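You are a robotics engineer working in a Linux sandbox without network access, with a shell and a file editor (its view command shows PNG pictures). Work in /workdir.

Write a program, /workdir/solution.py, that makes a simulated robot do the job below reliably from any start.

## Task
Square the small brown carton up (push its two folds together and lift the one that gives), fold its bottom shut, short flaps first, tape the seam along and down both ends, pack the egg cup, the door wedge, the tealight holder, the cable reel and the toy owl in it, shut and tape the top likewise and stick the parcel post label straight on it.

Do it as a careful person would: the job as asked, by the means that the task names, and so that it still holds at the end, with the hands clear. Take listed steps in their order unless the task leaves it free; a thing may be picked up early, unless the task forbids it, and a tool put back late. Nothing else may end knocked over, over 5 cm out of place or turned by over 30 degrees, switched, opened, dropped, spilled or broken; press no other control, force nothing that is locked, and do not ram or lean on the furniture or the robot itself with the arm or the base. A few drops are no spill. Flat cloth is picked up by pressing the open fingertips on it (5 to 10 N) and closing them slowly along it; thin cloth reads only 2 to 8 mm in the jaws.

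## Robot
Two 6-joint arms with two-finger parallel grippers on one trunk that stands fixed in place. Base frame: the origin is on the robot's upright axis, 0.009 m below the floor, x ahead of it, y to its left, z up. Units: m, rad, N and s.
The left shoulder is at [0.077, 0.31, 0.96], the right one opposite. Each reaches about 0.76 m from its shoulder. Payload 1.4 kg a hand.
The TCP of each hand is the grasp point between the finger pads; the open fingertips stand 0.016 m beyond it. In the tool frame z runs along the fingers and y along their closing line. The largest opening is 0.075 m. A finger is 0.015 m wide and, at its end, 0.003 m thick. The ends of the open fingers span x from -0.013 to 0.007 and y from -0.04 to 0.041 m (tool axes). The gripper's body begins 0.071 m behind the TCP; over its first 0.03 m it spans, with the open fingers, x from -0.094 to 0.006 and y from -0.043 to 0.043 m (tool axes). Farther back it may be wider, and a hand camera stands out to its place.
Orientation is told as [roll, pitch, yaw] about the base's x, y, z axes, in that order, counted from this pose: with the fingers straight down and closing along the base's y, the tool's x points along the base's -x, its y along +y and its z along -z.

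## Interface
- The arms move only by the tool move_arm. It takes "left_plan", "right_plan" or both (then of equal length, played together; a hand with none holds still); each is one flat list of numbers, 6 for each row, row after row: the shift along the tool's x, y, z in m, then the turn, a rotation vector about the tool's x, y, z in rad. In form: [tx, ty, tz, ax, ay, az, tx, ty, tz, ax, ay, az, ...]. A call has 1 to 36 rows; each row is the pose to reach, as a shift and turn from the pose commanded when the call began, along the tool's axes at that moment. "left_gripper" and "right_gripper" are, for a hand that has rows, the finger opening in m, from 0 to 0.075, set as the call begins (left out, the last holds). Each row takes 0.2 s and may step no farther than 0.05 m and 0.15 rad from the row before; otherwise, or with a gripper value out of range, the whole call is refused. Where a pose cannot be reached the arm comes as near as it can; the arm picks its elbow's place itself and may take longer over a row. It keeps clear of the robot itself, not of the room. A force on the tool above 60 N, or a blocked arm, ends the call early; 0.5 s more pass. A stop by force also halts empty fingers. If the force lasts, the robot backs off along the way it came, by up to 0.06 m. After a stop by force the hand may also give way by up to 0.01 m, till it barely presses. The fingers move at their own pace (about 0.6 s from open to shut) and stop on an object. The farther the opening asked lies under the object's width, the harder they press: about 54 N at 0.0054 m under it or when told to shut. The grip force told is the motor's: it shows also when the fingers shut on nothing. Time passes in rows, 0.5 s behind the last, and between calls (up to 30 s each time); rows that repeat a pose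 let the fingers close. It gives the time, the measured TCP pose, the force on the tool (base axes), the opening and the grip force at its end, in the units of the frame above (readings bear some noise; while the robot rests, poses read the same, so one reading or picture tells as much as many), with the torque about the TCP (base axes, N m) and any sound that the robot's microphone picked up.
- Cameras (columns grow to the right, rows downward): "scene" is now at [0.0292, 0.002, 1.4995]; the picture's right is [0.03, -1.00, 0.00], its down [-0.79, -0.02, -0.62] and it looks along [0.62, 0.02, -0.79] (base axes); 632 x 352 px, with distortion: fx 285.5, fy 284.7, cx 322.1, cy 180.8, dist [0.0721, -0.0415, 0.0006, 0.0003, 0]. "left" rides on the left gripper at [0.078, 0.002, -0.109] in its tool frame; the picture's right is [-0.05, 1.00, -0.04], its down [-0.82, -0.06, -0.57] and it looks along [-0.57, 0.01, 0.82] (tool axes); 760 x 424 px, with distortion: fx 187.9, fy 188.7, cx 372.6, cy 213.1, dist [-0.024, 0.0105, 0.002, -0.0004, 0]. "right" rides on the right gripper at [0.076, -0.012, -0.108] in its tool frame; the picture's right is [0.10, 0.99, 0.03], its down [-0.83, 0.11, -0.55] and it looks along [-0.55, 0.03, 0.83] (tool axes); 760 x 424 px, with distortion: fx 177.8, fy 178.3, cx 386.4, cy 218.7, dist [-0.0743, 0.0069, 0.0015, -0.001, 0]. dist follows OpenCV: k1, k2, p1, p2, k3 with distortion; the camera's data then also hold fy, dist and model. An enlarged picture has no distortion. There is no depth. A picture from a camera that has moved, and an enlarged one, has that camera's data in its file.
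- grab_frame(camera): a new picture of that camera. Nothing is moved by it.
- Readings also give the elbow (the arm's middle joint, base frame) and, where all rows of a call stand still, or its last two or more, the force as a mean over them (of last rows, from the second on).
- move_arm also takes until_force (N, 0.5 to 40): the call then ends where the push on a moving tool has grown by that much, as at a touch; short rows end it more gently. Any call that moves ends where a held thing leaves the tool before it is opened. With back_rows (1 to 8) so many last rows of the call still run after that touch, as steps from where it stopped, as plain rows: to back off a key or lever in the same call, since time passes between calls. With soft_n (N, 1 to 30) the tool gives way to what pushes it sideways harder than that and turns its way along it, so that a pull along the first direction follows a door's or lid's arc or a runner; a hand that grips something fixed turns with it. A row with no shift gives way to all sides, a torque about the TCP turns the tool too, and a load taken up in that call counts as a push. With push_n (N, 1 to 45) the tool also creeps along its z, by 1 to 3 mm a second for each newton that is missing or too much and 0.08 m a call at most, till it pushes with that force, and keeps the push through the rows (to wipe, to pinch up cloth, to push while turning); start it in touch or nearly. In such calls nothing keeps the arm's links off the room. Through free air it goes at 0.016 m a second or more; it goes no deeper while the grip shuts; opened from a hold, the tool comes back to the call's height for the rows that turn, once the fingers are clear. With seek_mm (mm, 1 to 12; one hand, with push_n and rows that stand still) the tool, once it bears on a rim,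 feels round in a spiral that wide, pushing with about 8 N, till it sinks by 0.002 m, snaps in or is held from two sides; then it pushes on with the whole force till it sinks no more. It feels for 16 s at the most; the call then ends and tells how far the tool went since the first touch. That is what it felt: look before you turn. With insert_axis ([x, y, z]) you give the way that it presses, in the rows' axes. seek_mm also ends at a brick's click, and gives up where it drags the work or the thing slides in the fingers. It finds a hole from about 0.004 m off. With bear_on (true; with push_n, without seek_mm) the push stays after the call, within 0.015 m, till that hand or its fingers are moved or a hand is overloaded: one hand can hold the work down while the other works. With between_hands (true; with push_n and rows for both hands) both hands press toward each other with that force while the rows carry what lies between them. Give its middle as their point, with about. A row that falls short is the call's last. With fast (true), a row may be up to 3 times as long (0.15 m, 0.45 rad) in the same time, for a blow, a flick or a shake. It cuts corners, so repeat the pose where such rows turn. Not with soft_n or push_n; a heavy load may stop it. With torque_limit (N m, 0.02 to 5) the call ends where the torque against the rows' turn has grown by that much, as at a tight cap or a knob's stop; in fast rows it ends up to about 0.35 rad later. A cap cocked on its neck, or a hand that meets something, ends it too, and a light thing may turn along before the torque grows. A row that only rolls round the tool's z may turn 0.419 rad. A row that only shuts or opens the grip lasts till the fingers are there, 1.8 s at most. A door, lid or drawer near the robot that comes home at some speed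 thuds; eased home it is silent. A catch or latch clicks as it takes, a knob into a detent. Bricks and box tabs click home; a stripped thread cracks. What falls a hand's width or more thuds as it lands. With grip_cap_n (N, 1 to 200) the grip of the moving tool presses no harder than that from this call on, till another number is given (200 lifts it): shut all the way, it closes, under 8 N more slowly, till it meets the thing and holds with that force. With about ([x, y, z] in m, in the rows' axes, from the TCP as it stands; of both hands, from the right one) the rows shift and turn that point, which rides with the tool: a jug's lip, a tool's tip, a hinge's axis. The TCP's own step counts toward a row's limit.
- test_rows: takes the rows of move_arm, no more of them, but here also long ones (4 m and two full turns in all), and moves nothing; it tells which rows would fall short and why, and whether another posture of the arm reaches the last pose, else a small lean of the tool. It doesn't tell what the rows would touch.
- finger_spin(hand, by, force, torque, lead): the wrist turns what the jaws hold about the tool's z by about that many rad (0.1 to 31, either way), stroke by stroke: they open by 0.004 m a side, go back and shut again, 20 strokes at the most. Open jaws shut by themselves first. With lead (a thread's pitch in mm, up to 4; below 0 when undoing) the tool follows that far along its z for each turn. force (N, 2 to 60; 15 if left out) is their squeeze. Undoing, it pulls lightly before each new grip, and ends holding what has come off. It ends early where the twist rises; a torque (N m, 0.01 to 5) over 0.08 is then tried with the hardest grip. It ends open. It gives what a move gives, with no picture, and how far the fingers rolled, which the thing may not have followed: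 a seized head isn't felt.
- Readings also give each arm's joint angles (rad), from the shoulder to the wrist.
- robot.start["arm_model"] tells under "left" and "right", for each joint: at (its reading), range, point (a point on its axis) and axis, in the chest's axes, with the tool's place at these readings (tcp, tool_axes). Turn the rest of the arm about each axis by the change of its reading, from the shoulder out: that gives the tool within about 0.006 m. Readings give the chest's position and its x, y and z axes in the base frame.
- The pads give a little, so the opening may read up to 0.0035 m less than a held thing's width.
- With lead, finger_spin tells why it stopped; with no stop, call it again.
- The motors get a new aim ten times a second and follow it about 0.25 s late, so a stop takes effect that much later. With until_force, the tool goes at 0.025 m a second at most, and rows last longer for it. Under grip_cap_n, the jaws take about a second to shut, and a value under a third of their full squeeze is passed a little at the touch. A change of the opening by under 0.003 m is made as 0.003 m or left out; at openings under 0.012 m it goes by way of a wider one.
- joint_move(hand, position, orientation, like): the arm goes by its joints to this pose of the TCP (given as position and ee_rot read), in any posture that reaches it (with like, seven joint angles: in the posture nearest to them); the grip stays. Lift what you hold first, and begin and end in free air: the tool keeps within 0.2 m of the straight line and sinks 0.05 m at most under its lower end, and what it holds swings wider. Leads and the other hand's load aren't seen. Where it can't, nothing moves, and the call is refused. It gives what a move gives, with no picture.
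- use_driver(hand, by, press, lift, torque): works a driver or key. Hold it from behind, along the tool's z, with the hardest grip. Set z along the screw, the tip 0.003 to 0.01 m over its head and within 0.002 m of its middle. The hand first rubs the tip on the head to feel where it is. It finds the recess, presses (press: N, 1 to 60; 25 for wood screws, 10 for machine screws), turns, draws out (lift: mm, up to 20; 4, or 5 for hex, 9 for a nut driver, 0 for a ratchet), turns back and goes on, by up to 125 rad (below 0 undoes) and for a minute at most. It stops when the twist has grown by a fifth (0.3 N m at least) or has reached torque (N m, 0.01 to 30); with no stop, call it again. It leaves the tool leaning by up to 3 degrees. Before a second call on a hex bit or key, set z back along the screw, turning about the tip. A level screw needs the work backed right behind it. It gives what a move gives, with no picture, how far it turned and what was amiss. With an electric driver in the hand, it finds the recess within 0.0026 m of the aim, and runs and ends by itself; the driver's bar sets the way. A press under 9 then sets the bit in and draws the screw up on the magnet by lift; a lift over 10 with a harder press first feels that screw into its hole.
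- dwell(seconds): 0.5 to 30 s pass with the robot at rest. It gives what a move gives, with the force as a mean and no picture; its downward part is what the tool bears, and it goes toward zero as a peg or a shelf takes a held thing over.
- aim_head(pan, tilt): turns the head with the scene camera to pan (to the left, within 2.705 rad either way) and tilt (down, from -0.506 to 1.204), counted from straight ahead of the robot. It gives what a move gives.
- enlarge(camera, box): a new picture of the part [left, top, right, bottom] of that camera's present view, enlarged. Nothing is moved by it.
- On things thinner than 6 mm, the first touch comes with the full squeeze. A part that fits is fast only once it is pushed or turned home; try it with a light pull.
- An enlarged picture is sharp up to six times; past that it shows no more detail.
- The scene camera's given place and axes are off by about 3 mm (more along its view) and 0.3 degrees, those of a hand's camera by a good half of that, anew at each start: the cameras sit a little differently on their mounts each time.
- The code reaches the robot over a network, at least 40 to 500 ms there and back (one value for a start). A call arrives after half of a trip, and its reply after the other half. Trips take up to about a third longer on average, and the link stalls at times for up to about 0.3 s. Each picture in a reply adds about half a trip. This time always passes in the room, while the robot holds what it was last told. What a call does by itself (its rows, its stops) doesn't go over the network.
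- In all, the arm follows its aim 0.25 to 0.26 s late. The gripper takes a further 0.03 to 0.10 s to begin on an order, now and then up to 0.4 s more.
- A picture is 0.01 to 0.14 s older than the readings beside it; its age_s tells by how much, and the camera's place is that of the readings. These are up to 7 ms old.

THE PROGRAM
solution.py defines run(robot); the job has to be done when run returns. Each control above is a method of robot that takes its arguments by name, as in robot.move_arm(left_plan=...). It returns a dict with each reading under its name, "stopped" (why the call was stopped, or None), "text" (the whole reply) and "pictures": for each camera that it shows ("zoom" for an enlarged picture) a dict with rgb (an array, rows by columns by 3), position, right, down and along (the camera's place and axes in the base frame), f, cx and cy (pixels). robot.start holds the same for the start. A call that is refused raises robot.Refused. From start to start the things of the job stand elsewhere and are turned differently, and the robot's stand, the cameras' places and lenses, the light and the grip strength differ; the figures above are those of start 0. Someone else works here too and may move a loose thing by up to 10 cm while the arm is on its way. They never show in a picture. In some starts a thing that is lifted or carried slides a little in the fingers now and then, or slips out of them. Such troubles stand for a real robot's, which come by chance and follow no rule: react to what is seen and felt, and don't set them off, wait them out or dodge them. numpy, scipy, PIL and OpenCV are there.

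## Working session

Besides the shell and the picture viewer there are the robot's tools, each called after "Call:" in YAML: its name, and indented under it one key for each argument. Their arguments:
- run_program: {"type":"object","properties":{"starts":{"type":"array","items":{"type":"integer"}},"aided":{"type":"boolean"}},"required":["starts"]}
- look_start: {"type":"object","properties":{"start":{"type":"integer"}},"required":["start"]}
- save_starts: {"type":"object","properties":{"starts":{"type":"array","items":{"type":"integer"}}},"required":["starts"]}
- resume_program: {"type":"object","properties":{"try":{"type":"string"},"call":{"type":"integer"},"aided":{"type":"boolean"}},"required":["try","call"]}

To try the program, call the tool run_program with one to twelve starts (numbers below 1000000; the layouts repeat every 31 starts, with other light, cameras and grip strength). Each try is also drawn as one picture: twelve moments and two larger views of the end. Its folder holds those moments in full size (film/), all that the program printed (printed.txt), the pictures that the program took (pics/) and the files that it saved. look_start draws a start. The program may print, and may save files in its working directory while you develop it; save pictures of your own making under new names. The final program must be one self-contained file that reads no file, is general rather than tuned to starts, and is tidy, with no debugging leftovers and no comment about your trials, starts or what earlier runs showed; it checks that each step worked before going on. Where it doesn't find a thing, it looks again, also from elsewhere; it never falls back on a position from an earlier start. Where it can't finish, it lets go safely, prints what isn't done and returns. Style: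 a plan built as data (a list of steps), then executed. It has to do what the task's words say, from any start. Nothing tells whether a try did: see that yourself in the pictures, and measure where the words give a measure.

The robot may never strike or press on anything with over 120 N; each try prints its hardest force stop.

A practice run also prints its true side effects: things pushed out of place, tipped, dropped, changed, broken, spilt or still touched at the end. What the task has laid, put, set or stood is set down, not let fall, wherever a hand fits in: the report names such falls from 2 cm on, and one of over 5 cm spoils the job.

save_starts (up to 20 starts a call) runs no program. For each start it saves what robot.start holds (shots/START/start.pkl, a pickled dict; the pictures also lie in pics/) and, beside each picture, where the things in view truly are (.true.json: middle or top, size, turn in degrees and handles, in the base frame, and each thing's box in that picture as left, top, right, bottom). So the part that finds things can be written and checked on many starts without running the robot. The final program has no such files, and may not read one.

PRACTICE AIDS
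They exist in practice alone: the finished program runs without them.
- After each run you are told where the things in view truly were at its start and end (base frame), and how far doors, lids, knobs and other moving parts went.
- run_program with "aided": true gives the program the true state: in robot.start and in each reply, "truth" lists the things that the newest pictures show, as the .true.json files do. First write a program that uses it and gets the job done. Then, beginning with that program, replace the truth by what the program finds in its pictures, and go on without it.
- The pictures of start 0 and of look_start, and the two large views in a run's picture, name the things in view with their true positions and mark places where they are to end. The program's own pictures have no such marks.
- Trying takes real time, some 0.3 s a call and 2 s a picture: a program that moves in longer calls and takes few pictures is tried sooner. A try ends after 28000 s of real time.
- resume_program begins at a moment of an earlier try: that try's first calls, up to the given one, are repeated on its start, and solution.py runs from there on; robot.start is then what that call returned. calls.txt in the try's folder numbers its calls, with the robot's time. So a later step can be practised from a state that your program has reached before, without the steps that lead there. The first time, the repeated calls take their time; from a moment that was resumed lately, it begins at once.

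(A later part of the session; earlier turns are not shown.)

View /workdir/tmp/a.png

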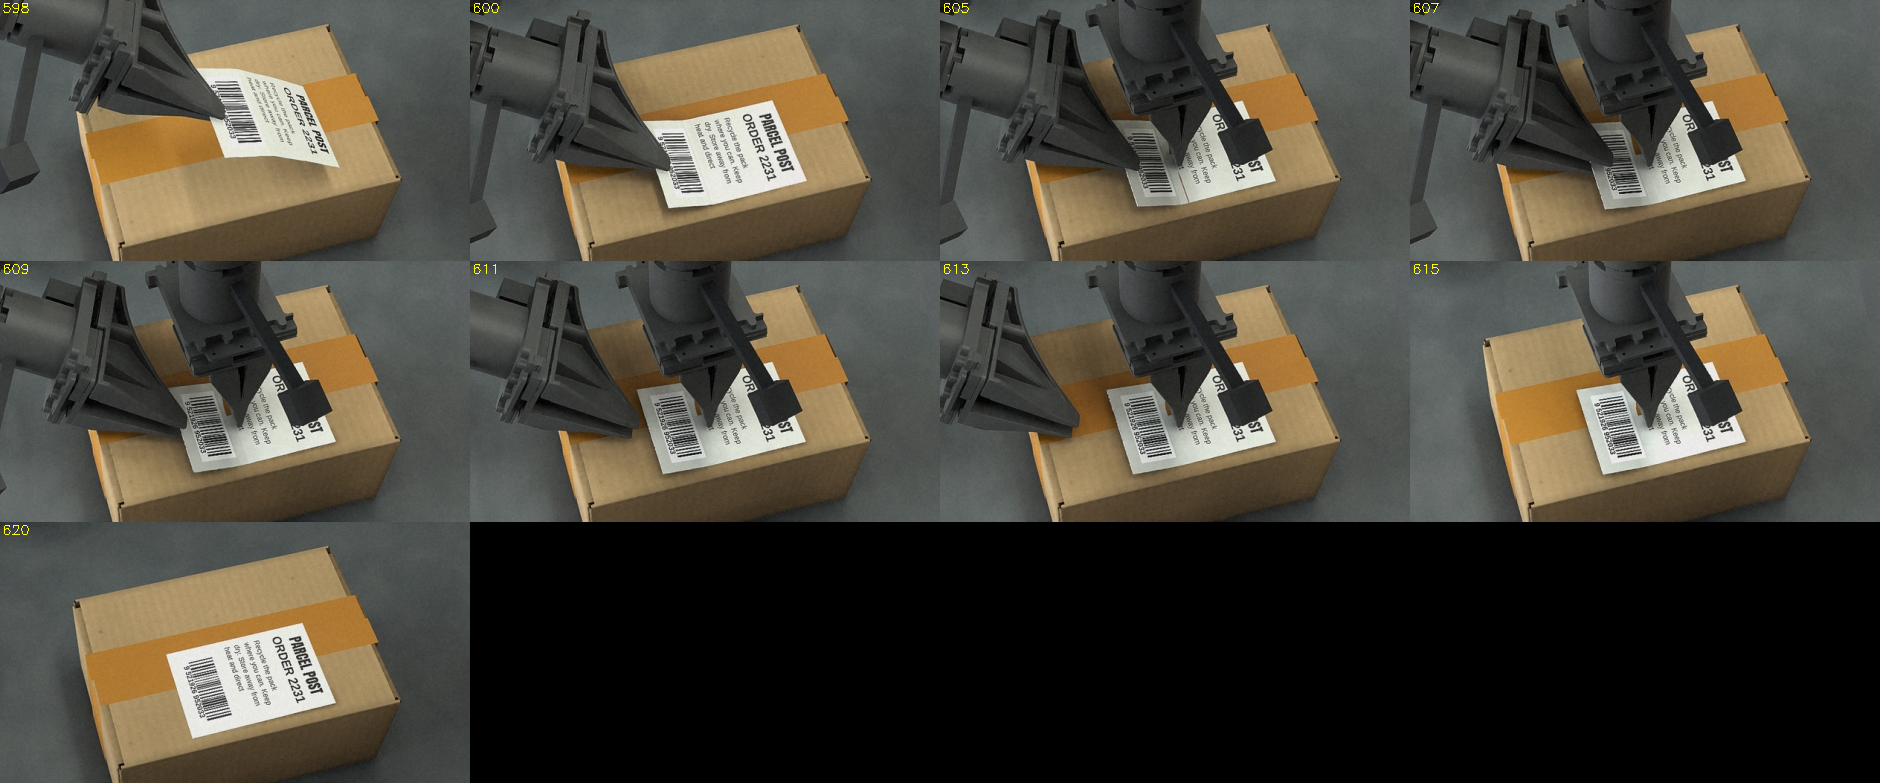

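```bash
cd /workdir && cat src/kin.py src/rig.py
```

```text
import copy
import itertools
import math

import cv2
import numpy as np
from scipy.optimize import least_squares
from scipy.spatial.transform import Rotation

# ---------------------------------------------------------------- geometry

AHEAD, LEFT, UP = np.eye(3)
R_DOWN = np.diag([-1.0, 1.0, -1.0])
DEG = math.pi / 180
HANDS = ('left', 'right')
OTHER = {'left': 'right', 'right': 'left'}


class Failed(Exception):
    """A step could not be done."""


def vec(*a):
    return np.array(a, float)


def norm(v):
    return np.linalg.norm(v, axis=-1)


def unit(v):
    v = np.asarray(v, float)
    return v / np.maximum(norm(v), 1e-12)[..., None]


def rotv(v):
    return cv2.Rodrigues(np.asarray(v, float))[0]


def rot(axis, angle):
    return rotv(np.asarray(axis, float) * float(angle))


def rlog(R):
    return Rotation.from_matrix(R).as_rotvec()


def spins(axis, angles):
    """Rotations about one coordinate axis, for an array of angles."""
    i, j = (axis + 1) % 3, (axis + 2) % 3
    R = np.zeros(np.shape(angles) + (3, 3))
    R[..., axis, axis] = 1
    R[..., i, i] = R[..., j, j] = np.cos(angles)
    R[..., j, i] = np.sin(angles)
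    R[..., i, j] = -R[..., j, i]
    return R


def from_rpy(rpy):
    return Rotation.from_euler('xyz', rpy).as_matrix() @ R_DOWN


def to_rpy(R):
    return Rotation.from_matrix(R @ R_DOWN).as_euler('xyz')


def axes(z, x):
    """Tool axes with the fingers along z and the camera's side toward x."""
    z = unit(z)
    y = unit(np.cross(z, x))
    return np.column_stack([np.cross(y, z), y, z])


def heading(yaw):
    return vec(math.cos(yaw), math.sin(yaw), 0)


def bearing(v):
    return math.atan2(v[1], v[0])


def leaning(toward, tilt):
    """The downward direction, tilted toward a level one."""
    return math.sin(tilt) * np.asarray(toward) - math.cos(tilt) * UP


def wrap(angle, period=2 * math.pi):
    return (angle + period / 2) % period - period / 2


class Pose:
    """A place and three axes (the columns of R)."""

    def __init__(self, p, R=None):
        self.p = np.array(p, float)
        self.R = np.eye(3) if R is None else np.array(R, float)

    def __mul__(self, other):
        return Pose(self.p + self.R @ other.p, self.R @ other.R)

    def inv(self):
        return Pose(-self.R.T @ self.p, self.R.T)

    def at(self, *local):
        return np.asarray(local[0] if len(local) == 1 else local, float) @ self.R.T + self.p

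    def local(self, points):
        return (np.asarray(points, float) - self.p) @ self.R

    def moved(self, shift):
        return Pose(self.p + shift, self.R)

    def back(self, distance):
        return Pose(self.p - distance * self.R[:, 2], self.R)

    def turned(self, axis, angle, about=None):
        R = rot(axis, angle)
        about = self.p if about is None else about
        return Pose(about + R @ (self.p - about), R @ self.R)

    def toward(self, other, share):
        return Pose(self.p + share * (other.p - self.p), rotv(share * rlog(other.R @ self.R.T)) @ self.R)

    def angle_to(self, other):
        return float(norm(rlog(other.R @ self.R.T)))


class Box:
    """A block, given by the pose of its middle and its half sizes."""
    SIGNS = np.array(list(itertools.product((-1, 1), repeat=3)), float)

    def __init__(self, pose, half):
        self.pose, self.half = pose, np.array(half, float)

    def corners(self):
        return self.pose.at(self.SIGNS * self.half)

    def distance(self, points):
        d = np.abs(self.pose.local(points)) - self.half
        return norm(np.maximum(d, 0)) + np.minimum(d.max(-1), 0)


# ---------------------------------------------------------------- the arms

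class Arm:
    """An arm's kinematics. Its joints: swivel, shoulder, elbow, wrist pitch, wrist yaw and roll."""
    LINKS = np.array([[0.02, 0, 0], [0, 0, 0.264], [0.245, 0, 0.06], [0, 0, -0.074], [0, 0, 0], [-0.044, 0, -0.1663]])
    SHAFTS = (2, 1, 1, 1, 0, 2)
    ZERO = vec(0, 0, 1, 1, 0, 0) * math.pi / 2
    LOW = vec(-2.5, -1.536, 0.035, -1.536, -1.536, -2.059)
    HIGH = vec(2.5, 2.059, 3.054, 1.536, 1.536, 2.059)
    STIFFNESS = vec(80, 80, 80, 10, 10, 10)
    FRICTION = vec(0.3, 1.2, 0.8, 0.05, 0.07, 0.04)
    WAYS = unit([way for way in itertools.product((-1, 0, 1), repeat=3) if any(way)])
    # balls (x, y, z, radius) that cover a finger and the rest of the hand, in the tool's axes
    FINGER = np.array([[0, .002, .011, .006], [-.004, .003, -.001, .009], [-.001, .006, -.018, .010],
                       [-.018, .005, -.014, .010], [-.005, .009, -.036, .013], [-.033, .008, -.03, .012],
                       [-.008, .014, -.058, .016], [-.048, .012, -.048, .014], [-.072, .014, -.066, .016]])
    HAND = np.array([[x, y, -.088, .02] for x in (-.008, -.043, -.078) for y in (-.027, 0, .027)] +
                    [[-.044, 0, -.12, .032], [-.044, 0, -.166, .045], [.015, 0, -.125, .012],
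                     [.045, 0, -.125, .012], [.085, 0, -.122, .028]])
    # among all the balls: the camera and what is held, those at the shoulder and those about the elbow
    OUTRIGGERS, SHOULDER, ELBOW = slice(31, -9), slice(-9, -7), slice(-7, -2)

    def __init__(self, hand):
        self.side = 1 if hand == 'right' else -1
        self.shift = np.zeros(3)

    @property
    def base(self):
        return vec(0.06, -0.3 * self.side, 0.96) + self.shift

    def joints(self, reading):
        s = self.side
        return vec(s * reading[0], reading[1], reading[3], reading[4], s * (math.pi / 2 - reading[5]), -s * reading[6])

    def chain(self, q):
        """The tool's place and axes, and each joint's place and shaft; q may be an array of postures."""
        q = np.asarray(q, float) - self.ZERO
        p, R = self.base + np.zeros(q.shape[:-1] + (3,)), np.eye(3)
        points, shafts = [], []
        for i, shaft in enumerate(self.SHAFTS):
            R = R @ spins(shaft, q[..., i])
            points.append(p)
            shafts.append(R[..., shaft])
            p = p + R @ self.LINKS[i]
        return p, R @ R_DOWN, np.stack(points, -2), np.stack(shafts, -2)

    def forward(self, q):
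        return Pose(*self.chain(q)[:2])

    def inverse(self, poses):
        """The postures for a list of poses, and the room (rad) that each has to the arm's limits."""
        return self.solve(np.array([pose.p for pose in poses]), np.array([pose.R for pose in poses]))

    def solve(self, p, R):
        R = R @ R_DOWN
        wrist = p - R @ self.LINKS[5] - self.base
        swivel = np.arctan2(wrist[:, 1], wrist[:, 0])
        M = spins(2, -swivel) @ R
        pitch = wrap(np.arctan2(M[:, 0, 2], M[:, 2, 2]) + 1.0) - 1.0
        link = -self.LINKS[3, 2]
        out = norm(wrist[:, :2]) - self.LINKS[0, 0] + link * np.sin(pitch)
        up = wrist[:, 2] + link * np.cos(pitch)
        upper, fore = self.LINKS[1, 2], norm(self.LINKS[2])
        cosine = (out ** 2 + up ** 2 - upper ** 2 - fore ** 2) / (2 * upper * fore)
        bend = np.arccos(np.clip(cosine, -1, 1))
        shoulder = np.arctan2(out, up) - np.arctan2(fore * np.sin(bend), upper + fore * np.cos(bend))
        elbow = bend + math.atan2(self.LINKS[2, 2], self.LINKS[2, 0])
        q = np.column_stack([swivel, shoulder, elbow, pitch + math.pi - shoulder - elbow,
                             -np.arcsin(np.clip(M[:, 1, 2], -1, 1)), np.arctan2(M[:, 1, 0], M[:, 1, 1])])
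        stretch = 8 * (upper + fore - np.hypot(out, up))
        return q, np.minimum(np.minimum(q - self.LOW, self.HIGH - q).min(1), stretch)

    def reachable(self, pose):
        """The pose itself or, if it is just out of reach, the same place with the tool turned as little as need be."""
        for angle in np.arange(0, 25, 1.5) * DEG:
            R = Rotation.from_rotvec(angle * self.WAYS).as_matrix() @ pose.R
            slack = self.solve(pose.p, R)[1]
            if slack.max() > 0:
                return Pose(pose.p, R[slack.argmax()])
        raise Failed('the %s arm cannot reach there' % HANDS[self.side > 0])

    def torques(self, q, force, point):
        """What the joints must give for the tool to exert this force at a point given in its own axes."""
        p, R, points, shafts = self.chain(q)
        at = p + np.einsum('...ij,...j->...i', R, point)
        return np.einsum('...ji,...i->...j', np.cross(shafts, at[..., None, :] - points), force)

    def balls(self, q, opening, held=None):
        """Middles and radii of balls that cover the fingers (first), the hand, what it holds and the links."""
        p, R, points, _ = self.chain(q)
        finger = self.FINGER + [0, opening / 2, 0, 0]
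        local = np.vstack([finger, finger * [1, -1, 1, 1], self.HAND] + ([] if held is None else [held]))
        middles = [p[..., None, :] + np.einsum('...ij,kj->...ki', R, local[:, :3])]
        for joint, shares in ((1, (0.0, 0.25, 0.5, 0.75, 1.0)), (2, (0.25, 0.5, 0.75, 1.0))):
            a, b = points[..., joint, None, :], points[..., joint + 1, None, :]
            middles.append(a + vec(*shares)[:, None] * (b - a))
        return np.concatenate(middles, -2), np.r_[local[:, 3], .055, .05, .045, .045, .06, .065, .05, .04, .045]
from kin import *  # LOCAL


class View:
    """A picture with its camera."""

    def __init__(self, d):
        self.rgb = np.ascontiguousarray(d['rgb']).astype(np.uint8)
        u, _, vt = np.linalg.svd(np.column_stack([d['right'], d['down'], d['along']]))
        self.pose = Pose(d['position'], u @ vt)
        self.K = np.array([[d['f'], 0, d['cx'] - 0.5], [0, d.get('fy', d['f']), d['cy'] - 0.5], [0, 0, 1.0]])
        self.dist = np.array(d.get('dist', np.zeros(5)), float)
        self.h, self.w = self.rgb.shape[:2]

    def project(self, points, pose=None):
        c = (pose or self.pose).local(points)
        z = np.maximum(c[..., 2], 1e-4)
        x, y = c[..., 0] / z, c[..., 1] / z
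        k1, k2, p1, p2, k3 = self.dist
        r2 = np.minimum(x * x + y * y, 6.0)
        g = 1 + r2 * (k1 + r2 * (k2 + r2 * k3))
        xd = x * g + 2 * p1 * x * y + p2 * (r2 + 2 * x * x)
        yd = y * g + p1 * (r2 + 2 * y * y) + 2 * p2 * x * y
        return np.stack([self.K[0, 0] * xd + self.K[0, 2], self.K[1, 1] * yd + self.K[1, 2]], -1)

    def shows(self, points, rim=4):
        uv = self.project(points)
        return (self.pose.local(points)[..., 2] > 0.02) & np.all((uv > rim) & (uv < [self.w - rim, self.h - rim]), -1)

    def rays(self, pixels):
        pixels = np.asarray(pixels, float)
        n = cv2.undistortPointsIter(pixels.reshape(-1, 1, 2), self.K, self.dist, None, None,
                                    (cv2.TERM_CRITERIA_COUNT, 30, 0)).reshape(-1, 2)
        return (np.c_[n, np.ones(len(n))] @ self.pose.R.T).reshape(pixels.shape[:-1] + (3,))

    def on_level(self, pixels, z):
        d = self.rays(pixels)
        return self.pose.p + d * ((z - self.pose.p[2]) / d[..., 2])[..., None]


class Aim(Pose):
    """A pose of the tool, with the force that it is to exert at a point given in its own axes."""

    def __init__(self, pose, force=None, point=None):
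        super().__init__(pose.p, pose.R)
        self.force = np.array(getattr(pose, 'force', (0, 0, 0)) if force is None else force, float)
        self.point = np.array(getattr(pose, 'point', (0, 0, 0.013)) if point is None else point, float)

    def toward(self, other, share):
        return Aim(super().toward(other, share), self.force + share * (other.force - self.force), other.point)


class Rig:
    """The robot's controls, in true poses of the base frame."""

    def __init__(self, robot):
        self.robot = robot
        self.now = robot.start
        self.arm = {h: Arm(h) for h in HANDS}
        self.offset = {h: np.zeros(6) for h in HANDS}
        self.lens = {h: Pose(np.zeros(3)) for h in HANDS}
        self.payload = {h: (0.0, np.zeros(3)) for h in HANDS}
        self.held = {h: None for h in HANDS}
        self.berth = 0.025
        self.obstacles = {'stand': [Box(Pose([0.045, 0, 0.6]), (0.115, 0.41, 0.295)),
                                    Box(Pose([-0.04, 0, 1.2]), (0.05, 0.05, 0.4))]}
        self.sent = {h: self.reading(h) for h in HANDS}
        self.aim = {h: Aim(self.pose(h)) for h in HANDS}

    def reading(self, hand):
        return Pose(self.now[hand + '_position'], from_rpy(self.now[hand + '_ee_rot']))

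    def read_joints(self, hand):
        return self.arm[hand].joints(self.now[hand + '_joint angles'])

    def joints(self, hand):
        return self.read_joints(hand) + self.offset[hand]

    def pose(self, hand):
        return self.arm[hand].forward(self.joints(hand))

    def width(self, hand):
        return self.now[hand + '_gripper_width']

    def force(self, hand):
        """What the tool exerts at its aim's point, reckoned from how far the soft joints have given way."""
        arm, q, (weight, middle) = self.arm[hand], self.joints(hand), self.payload[hand]
        sent = arm.inverse([self.sent[hand].moved(arm.shift)])[0][0] + self.offset[hand]
        torques = (sent - q) * arm.STIFFNESS - arm.torques(q, weight * UP, middle)
        levers = np.column_stack([arm.torques(q, way, self.aim[hand].point) for way in np.eye(3)])
        return np.linalg.lstsq(levers / arm.FRICTION[:, None], torques / arm.FRICTION, rcond=None)[0]

    def call(self, name, **arguments):
        reply = getattr(self.robot, name)(**arguments)
        if 'left_position' in reply:
            self.now = reply
        return reply

    def look(self, camera, box=None):
        """A new picture, or an enlarged part of it."""
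        if box is None:
            view = View(self.call('grab_frame', camera=camera)['pictures'][camera])
        else:
            view = View(self.call('enlarge', camera=camera, box=[int(round(b)) for b in box])['pictures']['zoom'])
        if camera in HANDS:
            view.mount = self.reading(camera).inv() * view.pose
            view.pose = self.pose(camera) * self.lens[camera] * view.mount
        view.arms = tuple(np.concatenate(part) for part in zip(*(self.balls(h) for h in HANDS)))
        return view

    def balls(self, hand, q=None, opening=None):
        return self.arm[hand].balls(self.joints(hand) if q is None else q,
                                    self.width(hand) if opening is None else opening, self.held[hand])

    def room(self, hand, q, opening=None, ignore=()):
        """For each of these postures, how far the arm stays from the obstacles, the other arm and itself."""
        middles, radii = self.balls(hand, q, opening)
        boxes = [box for name, boxes in self.obstacles.items() if name not in ignore for box in boxes]
        things = np.delete(np.min([box.distance(middles) for box in boxes], 0) - radii, Arm.SHOULDER, 1)
        own = norm(middles[:, Arm.OUTRIGGERS, None] - middles[:, None, Arm.ELBOW]) - radii[Arm.OUTRIGGERS, None] - radii[Arm.ELBOW]
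        room = np.minimum(things.min(1), own.min((1, 2)) + 0.02)
        return room if 'arm' in ignore else np.minimum(room, self.apart((middles, radii), self.balls(OTHER[hand])))

    def apart(self, mine, theirs):
        """The gap between the arms' balls, less the berth that the robot insists on round its links."""
        a, b = (np.r_[radii[:18] - 0.01, radii[18:-9], radii[-9:] + self.berth] for _, radii in (mine, theirs))
        return ((norm(mine[0][:, :, None] - theirs[0]) - b).min(-1) - a).min(-1)

    def route(self, hand, start, goal, opening=None, margin=0.02):
        """Postures that lead from start to goal clear of everything: two random trees, then short cuts."""
        ends = np.array([start, goal])
        at_ends = np.minimum(self.room(hand, ends, opening) - 0.002, margin)
        weights = vec(1, 1, 1, 0.6, 0.6, 0.4)

        def line(a, b):
            return np.linspace(a, b, 2 + int(np.abs((b - a) * weights).sum() / 0.06))

        def clear(a, b):
            q = line(a, b)
            need = (at_ends + 0.04 * norm((q[:, None] - ends) * weights)).min(1)
            return np.all(self.room(hand, q, opening) >= np.minimum(need, margin))

        random = np.random.default_rng(0)
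        low, high = np.maximum(Arm.LOW + [0, .3, .5, .1, .1, .1], ends.min(0) - 0.9), np.minimum(Arm.HIGH - .1, ends.max(0) + 0.9)
        trees, way = ([[start]], [[goal]]), [start, goal] if clear(start, goal) else None
        for attempt in range(0 if way else 1500):
            mine, theirs = trees if attempt % 2 else trees[::-1]
            target = low + (high - low) * random.random(6)
            branch = min(mine, key=lambda b: norm((b[-1] - target) * weights))
            new = branch[-1] + (target - branch[-1]) * min(1, random.uniform(0.1, 0.6) / norm((target - branch[-1]) * weights))
            if clear(branch[-1], new):
                mine.append(branch + [new])
                facing = min(theirs, key=lambda b: norm((b[-1] - new) * weights))
                if clear(new, facing[-1]):
                    way = (mine[-1] + facing[::-1])[::1 if attempt % 2 else -1]
                    break
        if way is None:
            raise Failed('the %s arm finds no free way' % hand)
        for _ in range(40 if len(way) > 2 else 0):
            i, j = sorted(random.choice(len(way) - 1, 2, replace=False))
            a, b = (way[k] + random.random() * (way[k + 1] - way[k]) for k in (i, j))
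            if clear(a, b):
                way[i + 1:j + 1] = [a, b]
        return np.vstack([np.linspace(a, b, 2 + int(np.abs(b - a).max() / 0.1))[1:] for a, b in zip(way, way[1:])])

    def travel(self, hand, goal, opening=None):
        """Goes through free air to a pose, and sets the fingers on the way."""
        arm = self.arm[hand]
        goal = arm.reachable(goal)
        q = arm.inverse([self.aim[hand], goal])[0]
        way = self.route(hand, q[0], q[1], max(self.width(hand), opening or 0))
        path = [arm.forward(posture) for posture in way[:-1]] + [goal]
        stopped = self.move({hand: path}, None if opening is None else {hand: opening}, step=0.048, turn=0.14, rest=1)
        if stopped:
            raise Failed('the %s arm was stopped on its way: %s' % (hand, stopped))

    def commands(self, hand, aims):
        """The poses to send so that the soft joints come to rest at these aims."""
        arm = self.arm[hand]
        q = arm.inverse(aims)[0]
        weight, middle = self.payload[hand]
        torques = arm.torques(q, np.array([a.force for a in aims]), np.array([a.point for a in aims]))
        torques += arm.torques(q, weight * UP, middle)
        q = q - self.offset[hand] + torques / arm.STIFFNESS
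        q = np.clip(q, arm.LOW + [.01, .01, .3, .01, .01, .01], arm.HIGH - 0.01)
        return [Pose(p - arm.shift, R) for p, R in zip(*arm.chain(q)[:2])]

    def jump(self, hand, pose):
        """Goes to a pose by the joints; this also tells exactly what the arm was last sent."""
        sent = self.commands(hand, [Aim(pose)])[0]
        self.call('joint_move', hand=hand, position=sent.p.tolist(), orientation=to_rpy(sent.R).tolist())
        self.sent[hand], self.aim[hand] = sent, Aim(pose)

    def move(self, paths, grips=None, step=0.03, turn=0.12, rest=0, **options):
        """Plays the hands' lists of aims together; tells why it stopped, if it did."""
        paths = {h: [Aim(a) for a in (p if isinstance(p, list) else [p])] for h, p in paths.items()}
        rows = {h: [] for h in paths}
        last = {h: self.aim[h] for h in paths}
        for i in range(max(len(p) for p in paths.values())):
            goal = {h: p[min(i, len(p) - 1)] for h, p in paths.items()}
            for h, part in self.divide(last, goal, step, turn).items():
                rows[h] += part
            last = goal
        for h, aims in rows.items():
            for i in np.flatnonzero(self.arm[h].inverse(aims)[1] < 0):
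                aims[i] = Aim(self.arm[h].reachable(aims[i]), aims[i].force, aims[i].point)
            last[h], rows[h] = aims[-1], self.commands(h, aims)
        sends = {h: [self.sent[h]] for h in paths}
        for goal in zip(*rows.values()):
            for h, part in self.divide({h: sends[h][-1] for h in paths}, dict(zip(rows, goal)), 0.048, 0.14).items():
                sends[h] += part
        sends = {h: s[1:] + s[-1:] * rest for h, s in sends.items()}
        for first in range(0, len(sends[h]), 36):
            arguments = dict(options)
            for h in paths:
                steps = [self.sent[h].inv() * s for s in sends[h][first:first + 36]]
                arguments[h + '_plan'] = [float(v) for s in steps for v in (*s.p, *rlog(s.R))]
                if grips and h in grips and first == 0:
                    arguments[h + '_gripper'] = float(grips[h])
            reply = self.call('move_arm', **arguments)
            stopped = reply['stopped'] or ('out of reach' if 'out of reach' in reply['text'] else None)
            self.berth += 0.01 * ('would meet' in reply['text'])
            for h in paths:
                self.sent[h] = self.reading(h) if stopped else sends[h][first:first + 36][-1]
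                self.aim[h] = Aim(self.pose(h)) if stopped else last[h]
            if stopped:
                return stopped
        return None

    @staticmethod
    def divide(starts, goals, step, turn):
        """Equally many rows for each hand, none longer than this step and turn."""
        n = max(max(norm(goals[h].p - starts[h].p) / step, starts[h].angle_to(goals[h]) / turn,
                    norm(Aim(goals[h]).force - Aim(starts[h]).force) / 2.5) for h in goals)
        n = max(1, math.ceil(n - 1e-6))
        return {h: [starts[h].toward(goals[h], (k + 1) / n) for k in range(n)] for h in goals}

    def true_up(self, hand):
        """Makes up for what the joints' friction has left the tool short of its aim."""
        aim = self.aim[hand]
        self.move({hand: Aim(aim.moved(np.clip(aim.p - self.pose(hand).p, -0.012, 0.012)), aim.force, aim.point)}, rest=1)
        self.aim[hand] = aim

    def grip(self, hand, width, rows=4, **options):
        return self.move({hand: [self.aim[hand]] * rows}, {hand: width}, **options)
```

```bash
cd /workdir
cat src/see.py src/calib.py src/touch.py src/handle.py
```

```text
from rig import *  # LOCAL

# ---------------------------------------------------------------- the carton and how it is seen

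LEFT_END, RIGHT_END, NEAR, FAR = range(4)


class Carton:
    """The carton about its middle: x along it, z through its open ends. Flaps: [lower, upper][-x, +x, -y, +y]."""
    LENGTH, WIDTH, HEIGHT, FLAP, BOARD = 0.22, 0.15, 0.101, 0.0757, 0.0035

    def __init__(self, pose, corner=2 * DEG, flaps=None):
        self.pose, self.corner = pose, corner
        self.flaps = np.zeros((2, 4)) if flaps is None else np.array(flaps, float)

    def wall(self, side):
        """A wall's middle, with y pointing inward."""
        along = vec(self.LENGTH / 2, 0, 0)
        across = self.WIDTH / 2 * vec(-math.cos(self.corner), math.sin(self.corner), 0)
        middle, span = ((-along, -across), (along, across), (-across, along), (across, -along))[side]
        R = rot(UP, bearing(span))
        return self.pose * Pose(middle - self.BOARD / 2 * R[:, 1], R)

    def panels(self):
        """Each wall, followed by its lower flap and its upper flap."""
        boxes = []
        for side in range(4):
            wall = self.wall(side)
            span, rim = (self.WIDTH / 2, self.HEIGHT / 2 - self.BOARD) if side < 2 else (self.LENGTH / 2, self.HEIGHT / 2)
            boxes.append(Box(wall, (span, self.BOARD / 2, rim)))
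            for end, angle in zip((-1, 1), self.flaps[:, side]):
                flap = wall * Pose(end * rim * UP, rot(AHEAD, -end * angle)) * Pose(end * self.FLAP / 2 * UP)
                boxes.append(Box(flap, (span - 0.003, self.BOARD / 2, self.FLAP / 2)))
        return boxes

    def at(self, pose):
        return Carton(pose, self.corner, self.flaps)

    def folded(self, angles):
        """The same with some upper flaps at other angles, given in degrees for each side."""
        carton = self.at(self.pose)
        for side, angle in angles.items():
            carton.flaps[1, side] = angle * DEG
        return carton

    def resting(self, level):
        lowest = min(box.pose.p[2] - np.abs(box.pose.R[2]) @ box.half for box in self.panels())
        return self.at(self.pose.moved((level - lowest) * UP))

    def renamed(self):
        """The same standing carton, told with z up and x to the robot's right."""
        R, corner, flaps = self.pose.R, self.corner, self.flaps
        if R[2, 2] < -0.5:
            R, corner, flaps = R * [1, -1, -1], math.pi - corner, flaps[::-1, [0, 1, 3, 2]]
        if R[1, 0] > 0:
            R, flaps = R * [-1, -1, 1], flaps[:, [1, 0, 3, 2]]
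        return Carton(Pose(self.pose.p, R), corner, flaps)

    def on_wall(self, side, force, height=0.0, along=0.0):
        """A point on a wall's outside, and a push on it."""
        wall = self.wall(side)
        return wall.at(along, -self.BOARD / 2, height), force * wall.R[:, 1]

    def on_flap(self, side, force, radius=0.058, along=0.0):
        """A point on an upper flap's outside, and a push on it."""
        flap = self.panels()[3 * side + 2].pose
        return flap.at(along, -self.BOARD / 2, radius - self.FLAP / 2), force * flap.R[:, 1]

    def lid(self):
        """The middle of the shut upper end."""
        return Pose(self.pose.p + (self.HEIGHT + self.BOARD) / 2 * UP, rot(UP, bearing(self.pose.R[:, 0])))


def ray_depths(eye, rays, boxes):
    """How far along each ray it meets the first of these boxes."""
    nearest = np.full(len(rays), np.inf)
    for box in boxes:
        start, d = box.pose.local(eye), rays @ box.pose.R + 1e-12
        a, b = (-box.half - start) / d, (box.half - start) / d
        enter, leave = np.minimum(a, b).max(1), np.maximum(a, b).min(1)
        nearest = np.where((enter < leave) & (enter > 0), np.minimum(nearest, enter), nearest)
    return nearest


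def hidden(view, points):
    """Which points the robot's arms hide in this picture."""
    middles, radii = view.arms
    d, m = points - view.pose.p, middles - view.pose.p
    along = unit(d) @ m.T
    return ((norm(m) ** 2 - along ** 2 < (radii + 0.004) ** 2) & (along > 0) & (along < norm(d)[:, None])
            & (norm(m) > radii + 0.04)).any(1)


def sample(image, pixels):
    pixels = np.asarray(pixels, np.float32)
    flat = pixels.reshape(len(pixels), -1, 2)
    values = cv2.remap(image, flat[..., 0], flat[..., 1], cv2.INTER_LINEAR, borderMode=cv2.BORDER_REPLICATE)
    return values.reshape(pixels.shape[:-1] + image.shape[2:])


def table_colour(view, level):
    points = np.array([(x, y, level) for x in np.arange(0.36, 0.9, 0.015) for y in np.arange(-0.65, 0.4, 0.015)])
    points = points[view.shows(points) & ~hidden(view, points)]
    colours = sample(view.rgb, view.project(points)) + 1.0 if len(points) > 20 else view.rgb[::8, ::8].reshape(-1, 3) + 1.0
    tint = colours[:, 0] / colours[:, 2]
    return np.median(colours[np.abs(tint - np.percentile(tint, 25)) < 0.08], 0)


def warmth(view, level):
    """A picture that is bright on cardboard and about zero on the table and all that is grey."""
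    if not hasattr(view, 'warm'):
        grey = table_colour(view, level)
        rgb = cv2.GaussianBlur(view.rgb.astype(np.float32), (0, 0), 0.7)
        view.warm = rgb[..., 0] - np.float32(grey[0] / grey[2]) * rgb[..., 2]
    return view.warm


def outline(view, boxes, spacing=0.008):
    """Points of the boxes' silhouette: each one's box, its place on that box and the outward way in the picture."""
    owners, places, tangents, outward = [], [], [], []
    for k, box in enumerate(boxes):
        eye = box.pose.local(view.pose.p)
        for axis, si, sj in itertools.product((0, 2), (-1, 1), (-1, 1)):
            i, j = (axis + 1) % 3, (axis + 2) % 3
            if (si * eye[i] > box.half[i]) != (sj * eye[j] > box.half[j]):
                n = max(2, int(2 * box.half[axis] / spacing))
                edge = np.zeros((n, 3))
                edge[:, axis], edge[:, i], edge[:, j] = (np.arange(n) * 2 + 1) / n - 1, si, sj
                owners += [k] * n
                places.append(edge * box.half)
                tangents += [box.pose.R[:, axis]] * n
                outward += [si * box.pose.R[:, i] + sj * box.pose.R[:, j]] * n
    owners, places = np.array(owners), np.vstack(places)
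    points = on_boxes(boxes, owners, places)
    pixels = view.project(points)
    normals = unit(view.project(points + 1e-4 * np.array(tangents)) - pixels) @ [[0, 1], [-1, 0]]
    normals *= np.sign(((view.project(points + 1e-4 * np.array(outward)) - pixels) * normals).sum(1))[:, None]
    keep = view.shows(points) & ~hidden(view, points)
    for gap in (0.3, 2, 5):
        keep &= np.isinf(ray_depths(view.pose.p, view.rays(pixels + gap * normals), boxes))
    return owners[keep], places[keep], normals[keep]


def on_boxes(boxes, owners, places):
    R, p = np.array([b.pose.R for b in boxes]), np.array([b.pose.p for b in boxes])
    return np.einsum('nij,nj->ni', R[owners], places) + p[owners]


def match_outline(view, image, boxes, reach):
    """Seeks, within this many pixels of the silhouette, where the picture falls off to the background."""
    owners, places, normals = outline(view, boxes)
    if not len(owners):
        return owners, places, normals, normals, 0
    pixels = view.project(on_boxes(boxes, owners, places))
    half = int(np.clip(reach / 4, 2, 6))
    steps = np.arange(-int(reach) - half - 1, int(reach) + half + 2)
    profiles = sample(image, pixels[:, None] + steps[:, None] * normals[:, None])
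    level = max(np.percentile(profiles[:, :half], 60), 8.0)
    profiles = np.clip(profiles / level, -0.15, 1.4)
    kernel = np.r_[np.ones(half), 0, -np.ones(half)].astype(np.float32) / half
    fall = cv2.filter2D(profiles, -1, kernel[None])[:, half:-half]
    steps = steps[half:-half]
    best = (fall * (1 - 0.4 * (steps / reach) ** 2))[:, 1:-1].argmax(1) + 1
    a, b, c = (fall[np.arange(len(fall)), best + k] for k in (-1, 0, 1))
    shift = steps[best] + np.clip((c - a) / (2 * (b - np.minimum(a, c)) + 1e-6), -0.5, 0.5)
    good = (b > 0.3) & (b >= a) & (b >= c)
    return owners[good], places[good], normals[good], (pixels + shift[:, None] * normals)[good], len(good)


def misfit(view, boxes, match):
    owners, places, normals, pixels, _ = match
    return ((view.project(on_boxes(boxes, owners, places)) - pixels) * normals).sum(1)


def fit_outline(views, level, model, spreads, reaches):
    """Varies model(x), which gives boxes and may set the views' poses, till it fits the pictures' cardboard.

    Gives x and the share of the silhouette that fits. Reaches are in rad."""
    x = np.zeros(len(spreads))
    for reach in reaches:
        boxes = model(x * spreads)
        matches = [match_outline(v, warmth(v, level), boxes, max(3.0, reach * v.K[0, 0])) for v in views]

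        def residuals(x):
            boxes = model(x * spreads)
            return np.concatenate([misfit(v, boxes, m) / v.K[0, 0] for v, m in zip(views, matches)]) / (reach / 6)

        for _ in range(3):
            r = residuals(x)
            J = np.column_stack([(residuals(x + 1e-3 * e) - r) / 1e-3 for e in np.eye(len(x))])
            dx = np.zeros(len(x))
            for _ in range(4):
                w = 0.25 / (1 + (r + J @ dx) ** 2)
                dx = -np.linalg.solve(J.T @ (w[:, None] * J) + np.eye(len(x)), J.T @ (w * r) + x)
            x = x + dx
    return x * spreads, (np.abs(residuals(x)) < 2).sum() / max(1, sum(m[-1] for m in matches))
from see import *  # LOCAL

# ---------------------------------------------------------------- where the hands truly are

PARK = {'left': Pose([0.10, 0.52, 1.0], from_rpy([0, 0, 1.3])), 'right': Pose([0.10, -0.52, 1.0], from_rpy([0, 0, -1.3]))}


def flat_carton(x, y, level, yaw):
    u = heading(yaw)
    return Carton(Pose([x, y, level + 0.0061], np.column_stack([u, -UP, np.cross(UP, u)])))


def viewing_postures(rig, hand, carton, count):
    """Postures, as unlike as can be, in which the hand's camera sees most of the flat carton's rim from near by."""
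    arm, view = rig.arm[hand], View(rig.robot.start['pictures'][hand])
    mount = Pose(rig.robot.start[hand + '_position'], from_rpy(rig.robot.start[hand + '_ee_rot'])).inv() * view.pose
    rim = carton.pose.at([(u, 0, v) for u in np.linspace(-.185, .185, 7) for v in (-.125, .125)] +
                         [(u, 0, v) for u in (-.185, .185) for v in (-.09, -.03, .03, .09)])
    postures = np.random.default_rng(0).uniform([-1.2, -.5, .8, -1.2, -1.2, -1.8], [1.2, 1.1, 2.6, 1.3, 1.2, 1.8], (12000, 6))
    tips = arm.chain(postures)[0] - carton.pose.p
    postures = postures[(norm(tips) < 0.42) & (tips[:, 2] > 0.1)][:2500]
    good = []
    for q in postures[rig.room(hand, postures, ignore=['arm']) > 0.055]:
        view.pose, view.arms = arm.forward(q) * mount, rig.balls(hand, q)
        away = view.pose.p - carton.pose.p
        if norm(away) < 0.5 and unit(away)[2] > 0.55:
            good.append(((view.shows(rim, 15) & ~hidden(view, rim)).mean() - norm(away), q))
    good = np.array([q for _, q in sorted(good, key=lambda g: -g[0])[:60]])
    if len(good) < count:
        raise Failed('the %s hand finds no place to look at the carton from' % hand)
    picked = [0]
    while len(picked) < count:
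        picked.append(norm((good[:, None] - good[picked]) * [2, 2, 2, 1, 1, .7]).min(1).argmax())
    return sorted(good[picked], key=lambda q: q[5])


def fit_arm(hand, views, carton, level):
    """The joint offsets, shift and camera mount with which all these pictures show the carton where it is."""
    arm, boxes = Arm(hand), carton.panels()

    def model(x):
        arm.shift = x[6:9]
        for view in views:
            view.pose = arm.forward(view.q + x[:6]) * Pose(x[9:12], rotv(x[12:])) * view.mount
            view.arms = arm.balls(view.q + x[:6], view.opening)
        return boxes

    spreads = vec(.008, .01, .012, .04, .025, .04, .012, .008, .01, .002, .002, .002, .003, .003, .003)
    return fit_outline(views, level, model, spreads, (0.2, 0.14, 0.08, 0.05, 0.03, 0.02, 0.015))


def calibrate(rig, hand, carton, level):
    views = []
    for q in viewing_postures(rig, hand, carton, 6):
        rig.travel(hand, rig.arm[hand].forward(q))
        rig.call('dwell', seconds=0.5)
        views.append(rig.look(hand))
        views[-1].q, views[-1].opening = rig.read_joints(hand), rig.width(hand)
    x, share = fit_arm(hand, views, carton, level)
    log('calib', hand, np.round(x[:6] / DEG, 1), np.round(x[6:12] * 1000, 1), share)  # DEV
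    if share < 0.6:
        raise Failed('the %s hand does not find the carton where the head saw it' % hand)
    rig.offset[hand], rig.arm[hand].shift, rig.lens[hand] = x[:6], x[6:9], Pose(x[9:12], rotv(x[12:]))
    rig.aim[hand] = Aim(rig.pose(hand))
    rig.travel(hand, PARK[hand])
from see import *  # LOCAL

# ---------------------------------------------------------------- choosing how to hold the hands

TIP = vec(0, 0, 0.011)
TIP_RADIUS = 0.006
UNREACHED = 1000.0


def all_turns(spacing=14 * DEG):
    """Tool axes, evenly spread, with the fingers anywhere from straight down to level."""
    turns = []
    for tilt in np.arange(0.5, 7) * spacing:
        for yaw in np.linspace(-math.pi, math.pi, round(2 * math.pi * math.sin(tilt) / spacing), endpoint=False):
            z = leaning(heading(yaw), tilt)
            turns += [axes(z, rot(z, roll) @ -heading(yaw)) for roll in np.arange(16) * math.pi / 8]
    return np.array(turns)


TURNS = all_turns()


def shortfall(value, wanted):
    return np.maximum(1 - value / wanted, 0) ** 2


def strain(rig, hand, p, R, opening=0.0, boxes=(), ignore=()):
    """The postures for these poses, and how awkward each is: near the arm's limits, these boxes or anything else.

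    The fingertips may touch the boxes."""
    q, slack = rig.arm[hand].solve(p, R)
    cost, kept = np.full(len(q), UNREACHED), slack > 0.02
    if kept.any():
        cost[kept] = 1.5 * shortfall(slack[kept], 0.3) + 2 * shortfall(rig.room(hand, q[kept], opening, ignore), 0.02)
    if kept.any() and boxes:
        middles, radii = rig.balls(hand, q[kept], opening)
        gaps = np.min([box.distance(middles) for box in boxes], 0) - radii
        cost[kept] += shortfall(gaps[:, np.r_[2:9, 11:18]].min(1), 0.008) + 2 * shortfall(gaps[:, 18:].min(1), 0.02)
    return q, cost


def choose(rig, hand, options, poses, opening=0.0, scenes=None, ignore=()):
    """Of options, given with their costs, the one whose poses(*option) suit the arm best; gives its cost too."""
    costs = []
    for k, column in enumerate(zip(*(poses(*option) for option in options))):
        p, R = np.array([pose.p for pose in column]), np.array([pose.R for pose in column])
        costs.append(strain(rig, hand, p, R, opening, scenes[k] if scenes else (), ignore)[1])
    total = np.max(costs, 0) + 0.3 * np.mean(costs, 0) + list(options.values())
    log('choose', hand, list(options)[total.argmin()], '%.2f' % total.min(), np.round(np.array(costs)[:, total.argmin()], 1))  # DEV
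    return list(options)[total.argmin()], total.min()


class Touch:
    """The shut fingers push on a point: with their tips, or with a flank just behind the tips if it is on an edge."""
    FLANKS = unit([[-.72, .1, -.69], [-.72, -.1, -.69], [0, .2, -1], [0, -.2, -1]])

    def __init__(self, point, force, on_edge=False):
        self.point, self.force, self.on_edge = point, force, on_edge

    def choices(self, rig, hand, boxes, ignore, keep=400):
        """The best poses for it, with their postures, balls and costs."""
        p = self.point - TIP_RADIUS * unit(self.force) - TURNS @ TIP
        q, cost = strain(rig, hand, p, TURNS, 0.0, boxes, ignore)
        push = unit(self.force) @ TURNS
        cost += 5 * (push @ self.FLANKS.T).max(1) ** 2 + 0.3 * (1 + TURNS[:, 2, 2]) if self.on_edge else 0.3 * (1 - push[:, 2])
        best = np.argsort(cost)[:keep]
        if cost[best[0]] >= UNREACHED:
            raise Failed('the %s arm cannot reach there' % hand)
        middles, radii = rig.balls(hand, q[best], 0.0)
        return dict(p=p[best], R=TURNS[best], q=q[best], cost=cost[best], middles=middles, radii=radii)


def cheapest(rig, choices, others):
    """The cheapest smooth way through the stages' choices that stays off the other arm's balls."""
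    total, steps = 0, []
    for k, choice in enumerate(choices):
        if k:
            sums = total + 2 * (((choice['q'][:, None] - choices[k - 1]['q']) * [1, .5, .5, 1, 1, .6]) ** 2).sum(-1)
            steps.append(sums.argmin(1))
            total = sums.min(1)
        total = total + choice['cost']
        if others:
            total = total + 3 * shortfall(rig.apart((choice['middles'], choice['radii']), others[k]), 0.055)
    picks = [int(total.argmin())]
    for step in steps[::-1]:
        picks.insert(0, step[picks[0]])
    return total.min(), picks


def steer(rig, touches, scenes, ignore=()):
    """An aim for each touch of one hand or both; scenes holds the boxes that are about at each."""
    ignore = ('carton', *ignore) + (('arm',) if len(touches) == 2 else ())
    choices = {h: [t.choices(rig, h, boxes, ignore) for t, boxes in zip(touches[h], scenes)] for h in touches}
    results = []
    for order in itertools.permutations(touches):
        picks, costs, others = {}, {}, None
        for h in order * len(order):
            costs[h], picks[h] = cheapest(rig, choices[h], others)
            others = [(c['middles'][i], c['radii']) for c, i in zip(choices[h], picks[h])]
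        results.append((sum(costs.values()), picks))
    picks = min(results, key=lambda r: r[0])[1]
    log('steer %.1f' % min(r[0] for r in results), *[h[0] + ' ' + ','.join('%.0f' % (10 * c['cost'][i]) for c, i in zip(choices[h], picks[h])) for h in touches])  # DEV
    return {h: [Aim(Pose(c['p'][i], c['R'][i]), t.force) for t, c, i in zip(touches[h], choices[h], picks[h])]
            for h in touches}


def eased(aim, gap=0.0):
    """An aim without its force, drawn back by this gap."""
    return aim.moved(-gap * unit(aim.force))


def fingertips(point, z, x):
    """The pose with the ends of the fingers at this point."""
    return Pose(point, axes(z, x)).back(0.016)
from touch import *  # LOCAL

# ---------------------------------------------------------------- moving the standing carton


def park(rig, hands=HANDS):
    for hand in hands:
        if norm(rig.aim[hand].p - PARK[hand].p) > 0.02:
            rig.travel(hand, PARK[hand])


def bring(rig, goals, openings=None):
    """Takes the hands to these poses, one after the other; a hand that is in the way makes room first."""
    for hand, goal in goals.items():
        opening = openings[hand] if openings else 0.0
        q = rig.arm[hand].inverse([goal])[0]
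        first = len(goals) == 2 and hand == next(iter(goals))
        if first and rig.room(hand, q, opening)[0] < min(0.03, rig.room(hand, q, opening, ['arm'])[0]):
            park(rig, [OTHER[hand]])
        rig.travel(hand, goal, opening)


def stroke(rig, ways, step=0.012):
    """Comes to the first touch of each hand and plays them all."""
    bring(rig, {h: eased(way[0], 0.022) for h, way in ways.items()})
    return rig.move({h: [eased(way[0])] + way for h, way in ways.items()}, step=step, turn=0.09, rest=2)


def let_off(rig, ways, gap=0.025):
    rig.move({h: [eased(way[-1]), eased(way[-1], gap)] for h, way in ways.items()}, step=0.012)


def shove(bench, spot, turn):
    """Slides and turns the carton on the table, between a fingertip on each of two walls."""
    rig, carton = bench.rig, bench.carton
    shift = np.r_[spot[:2] - carton.pose.p[:2], 0]
    shares = np.linspace(0, 1, 2 + int(max(abs(turn) / (18 * DEG), norm(shift) / 0.06)))
    cartons = [carton.at(carton.pose.turned(UP, s * turn).moved(s * shift)) for s in shares]
    halfway = carton.at(carton.pose.turned(UP, turn / 2))
    left = min(range(4), key=lambda side: halfway.on_wall(side, 1)[1][1])
    touches = {h: [Touch(*c.on_wall(side, 5, 0.025)) for c in cartons] for h, side in zip(HANDS, (left, left ^ 1))}
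    ways = steer(rig, touches, [c.panels() for c in cartons])
    stroke(rig, ways)
    state(bench, 'shoved')  # DEV
    let_off(rig, ways)
    bench.expect(cartons[-1])
    bench.find_carton()


def set_carton(bench, spot, yaw, slack=0.015):
    """Brings the carton to this spot and turn by the shorter way."""
    for _ in range(4):
        pose = bench.carton.pose
        turn = wrap(yaw - bearing(pose.R[:, 0]), math.pi)
        if norm(spot[:2] - pose.p[:2]) < slack and abs(turn) < 7 * slack:
            return
        shove(bench, spot, turn)
        slack *= 1.3
    raise Failed('the carton does not stay where it is put')


def half_turn(bench):
    """Turns the carton end for end, its right end passing on the robot's side."""
    for yaw in (-135 * DEG, -45 * DEG):
        shove(bench, bench.spot, wrap(yaw - bearing(bench.carton.pose.R[:, 0]) + 70 * DEG, math.pi) - 70 * DEG)
    set_carton(bench, bench.spot, -90 * DEG)


def lay_over(bench, spot):
    """Lifts the standing carton by a fingertip on each end wall, near the robot's side, so that its weight lays it over."""
    rig, carton = bench.rig, bench.carton
    axis, pivot = heading(bearing(carton.pose.R[:, 0])), vec(0, -0.052, -0.003)
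    poses = []
    for share, angle, rise in ((0, 0, 0), (0.2, 12, 0.035), (0.5, 45, 0.07), (0.8, 80, 0.08), (0.9, 90, 0.04), (1, 90, 0.004)):
        turned = carton.pose.turned(axis, -angle * DEG, carton.pose.at(pivot))
        poses.append(turned.moved(np.r_[share * (spot[:2] - carton.pose.at(pivot)[:2]), rise]))
    touches = {hand: [Touch(pose.at(pivot - side * (Carton.LENGTH / 2 + Carton.BOARD) * AHEAD), 8.5 * side * axis)
                      for pose in poses] for hand, side in zip(HANDS, (1, -1))}
    ways = steer(rig, touches, [carton.at(pose).panels() for pose in poses])
    stroke(rig, {h: w[:1] for h, w in ways.items()})
    for k in range(1, 6):
        rig.move({h: ways[h][k] for h in HANDS}, step=0.008, turn=0.08, rest=1)
        peek(bench, (k, [np.round((rig.pose(h).p - rig.aim[h].p) * 1000) for h in HANDS]), 0.5)  # DEV
    let_off(rig, ways)
    bench.expect(carton.at(poses[-1]).resting(bench.level))
    bench.find_carton()


def stand_up(bench, spot):
    """Pinches the lying carton's upper flap on the robot's side and raises that end till the carton stands."""
    rig, carton = bench.rig, bench.carton
    axis = heading(bearing(carton.pose.R[:, 0]))
    ahead = np.cross(UP, axis)
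    pinch = carton.pose.local(carton.pose.p - 0.108 * ahead + (Carton.WIDTH + Carton.BOARD) / 2 * UP)

    def raised(angle, lift=0.0):
        shift = min(1, angle / 55) * np.r_[spot[:2] - carton.pose.p[:2], 0] - 0.06 * math.sin(2 * angle * DEG) * ahead
        return carton.at(carton.pose.turned(axis, -angle * DEG).moved(shift)).resting(bench.level + lift)

    stages = {angle: raised(angle, 0.012 * (0 < angle < 90)).pose for angle in (0, 12, 25, 45, 60, 65, 70, 80, 90)}

    def poses(first, last, slant, side):
        def pinching(angle, pitch):
            along = rot(axis, -pitch * DEG) @ ahead
            return Pose(stages[angle].at(pinch), axes(math.cos(slant * DEG) * along + math.sin(slant * DEG) * axis, side * axis))

        start, end = pinching(0, first), pinching(90, last)
        return [start.moved(-0.05 * ahead), start, pinching(first, first), pinching(45, 45), pinching(last, last),
                pinching(last, last).moved(-0.012 * UP), end, end.moved(0.05 * UP)]

    options = {(first, last, slant, side): (first + 90 - last) / 100 + abs(slant) / 200 for first in (0, 12, 25)
               for last in (60, 65, 70, 80) for slant in range(-50, 51, 10) for side in (1, -1) if slant * side <= 20}
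    picks = {h: choose(rig, h, options, poses, 0.04, None, ('carton', 'arm')) for h in HANDS}
    hand = min(picks, key=lambda h: picks[h][1])
    way = poses(*picks[hand][0])
    park(rig, [OTHER[hand]])
    rig.travel(hand, way[0], 0.05)
    rig.move({hand: way[1]}, step=0.015, rest=1)
    rig.grip(hand, 0, 6, grip_cap_n=25)
    rig.move({hand: way[2:6]}, step=0.012, turn=0.08, rest=2)
    peek(bench, rig.width(hand), 0.5)  # DEV
    rig.grip(hand, 0.05)
    rig.move({hand: way[6]}, step=0.008, rest=2)
    rig.move({hand: way[7]}, step=0.015)
    bench.expect(raised(90))
    park(rig)
    bench.find_carton()
```

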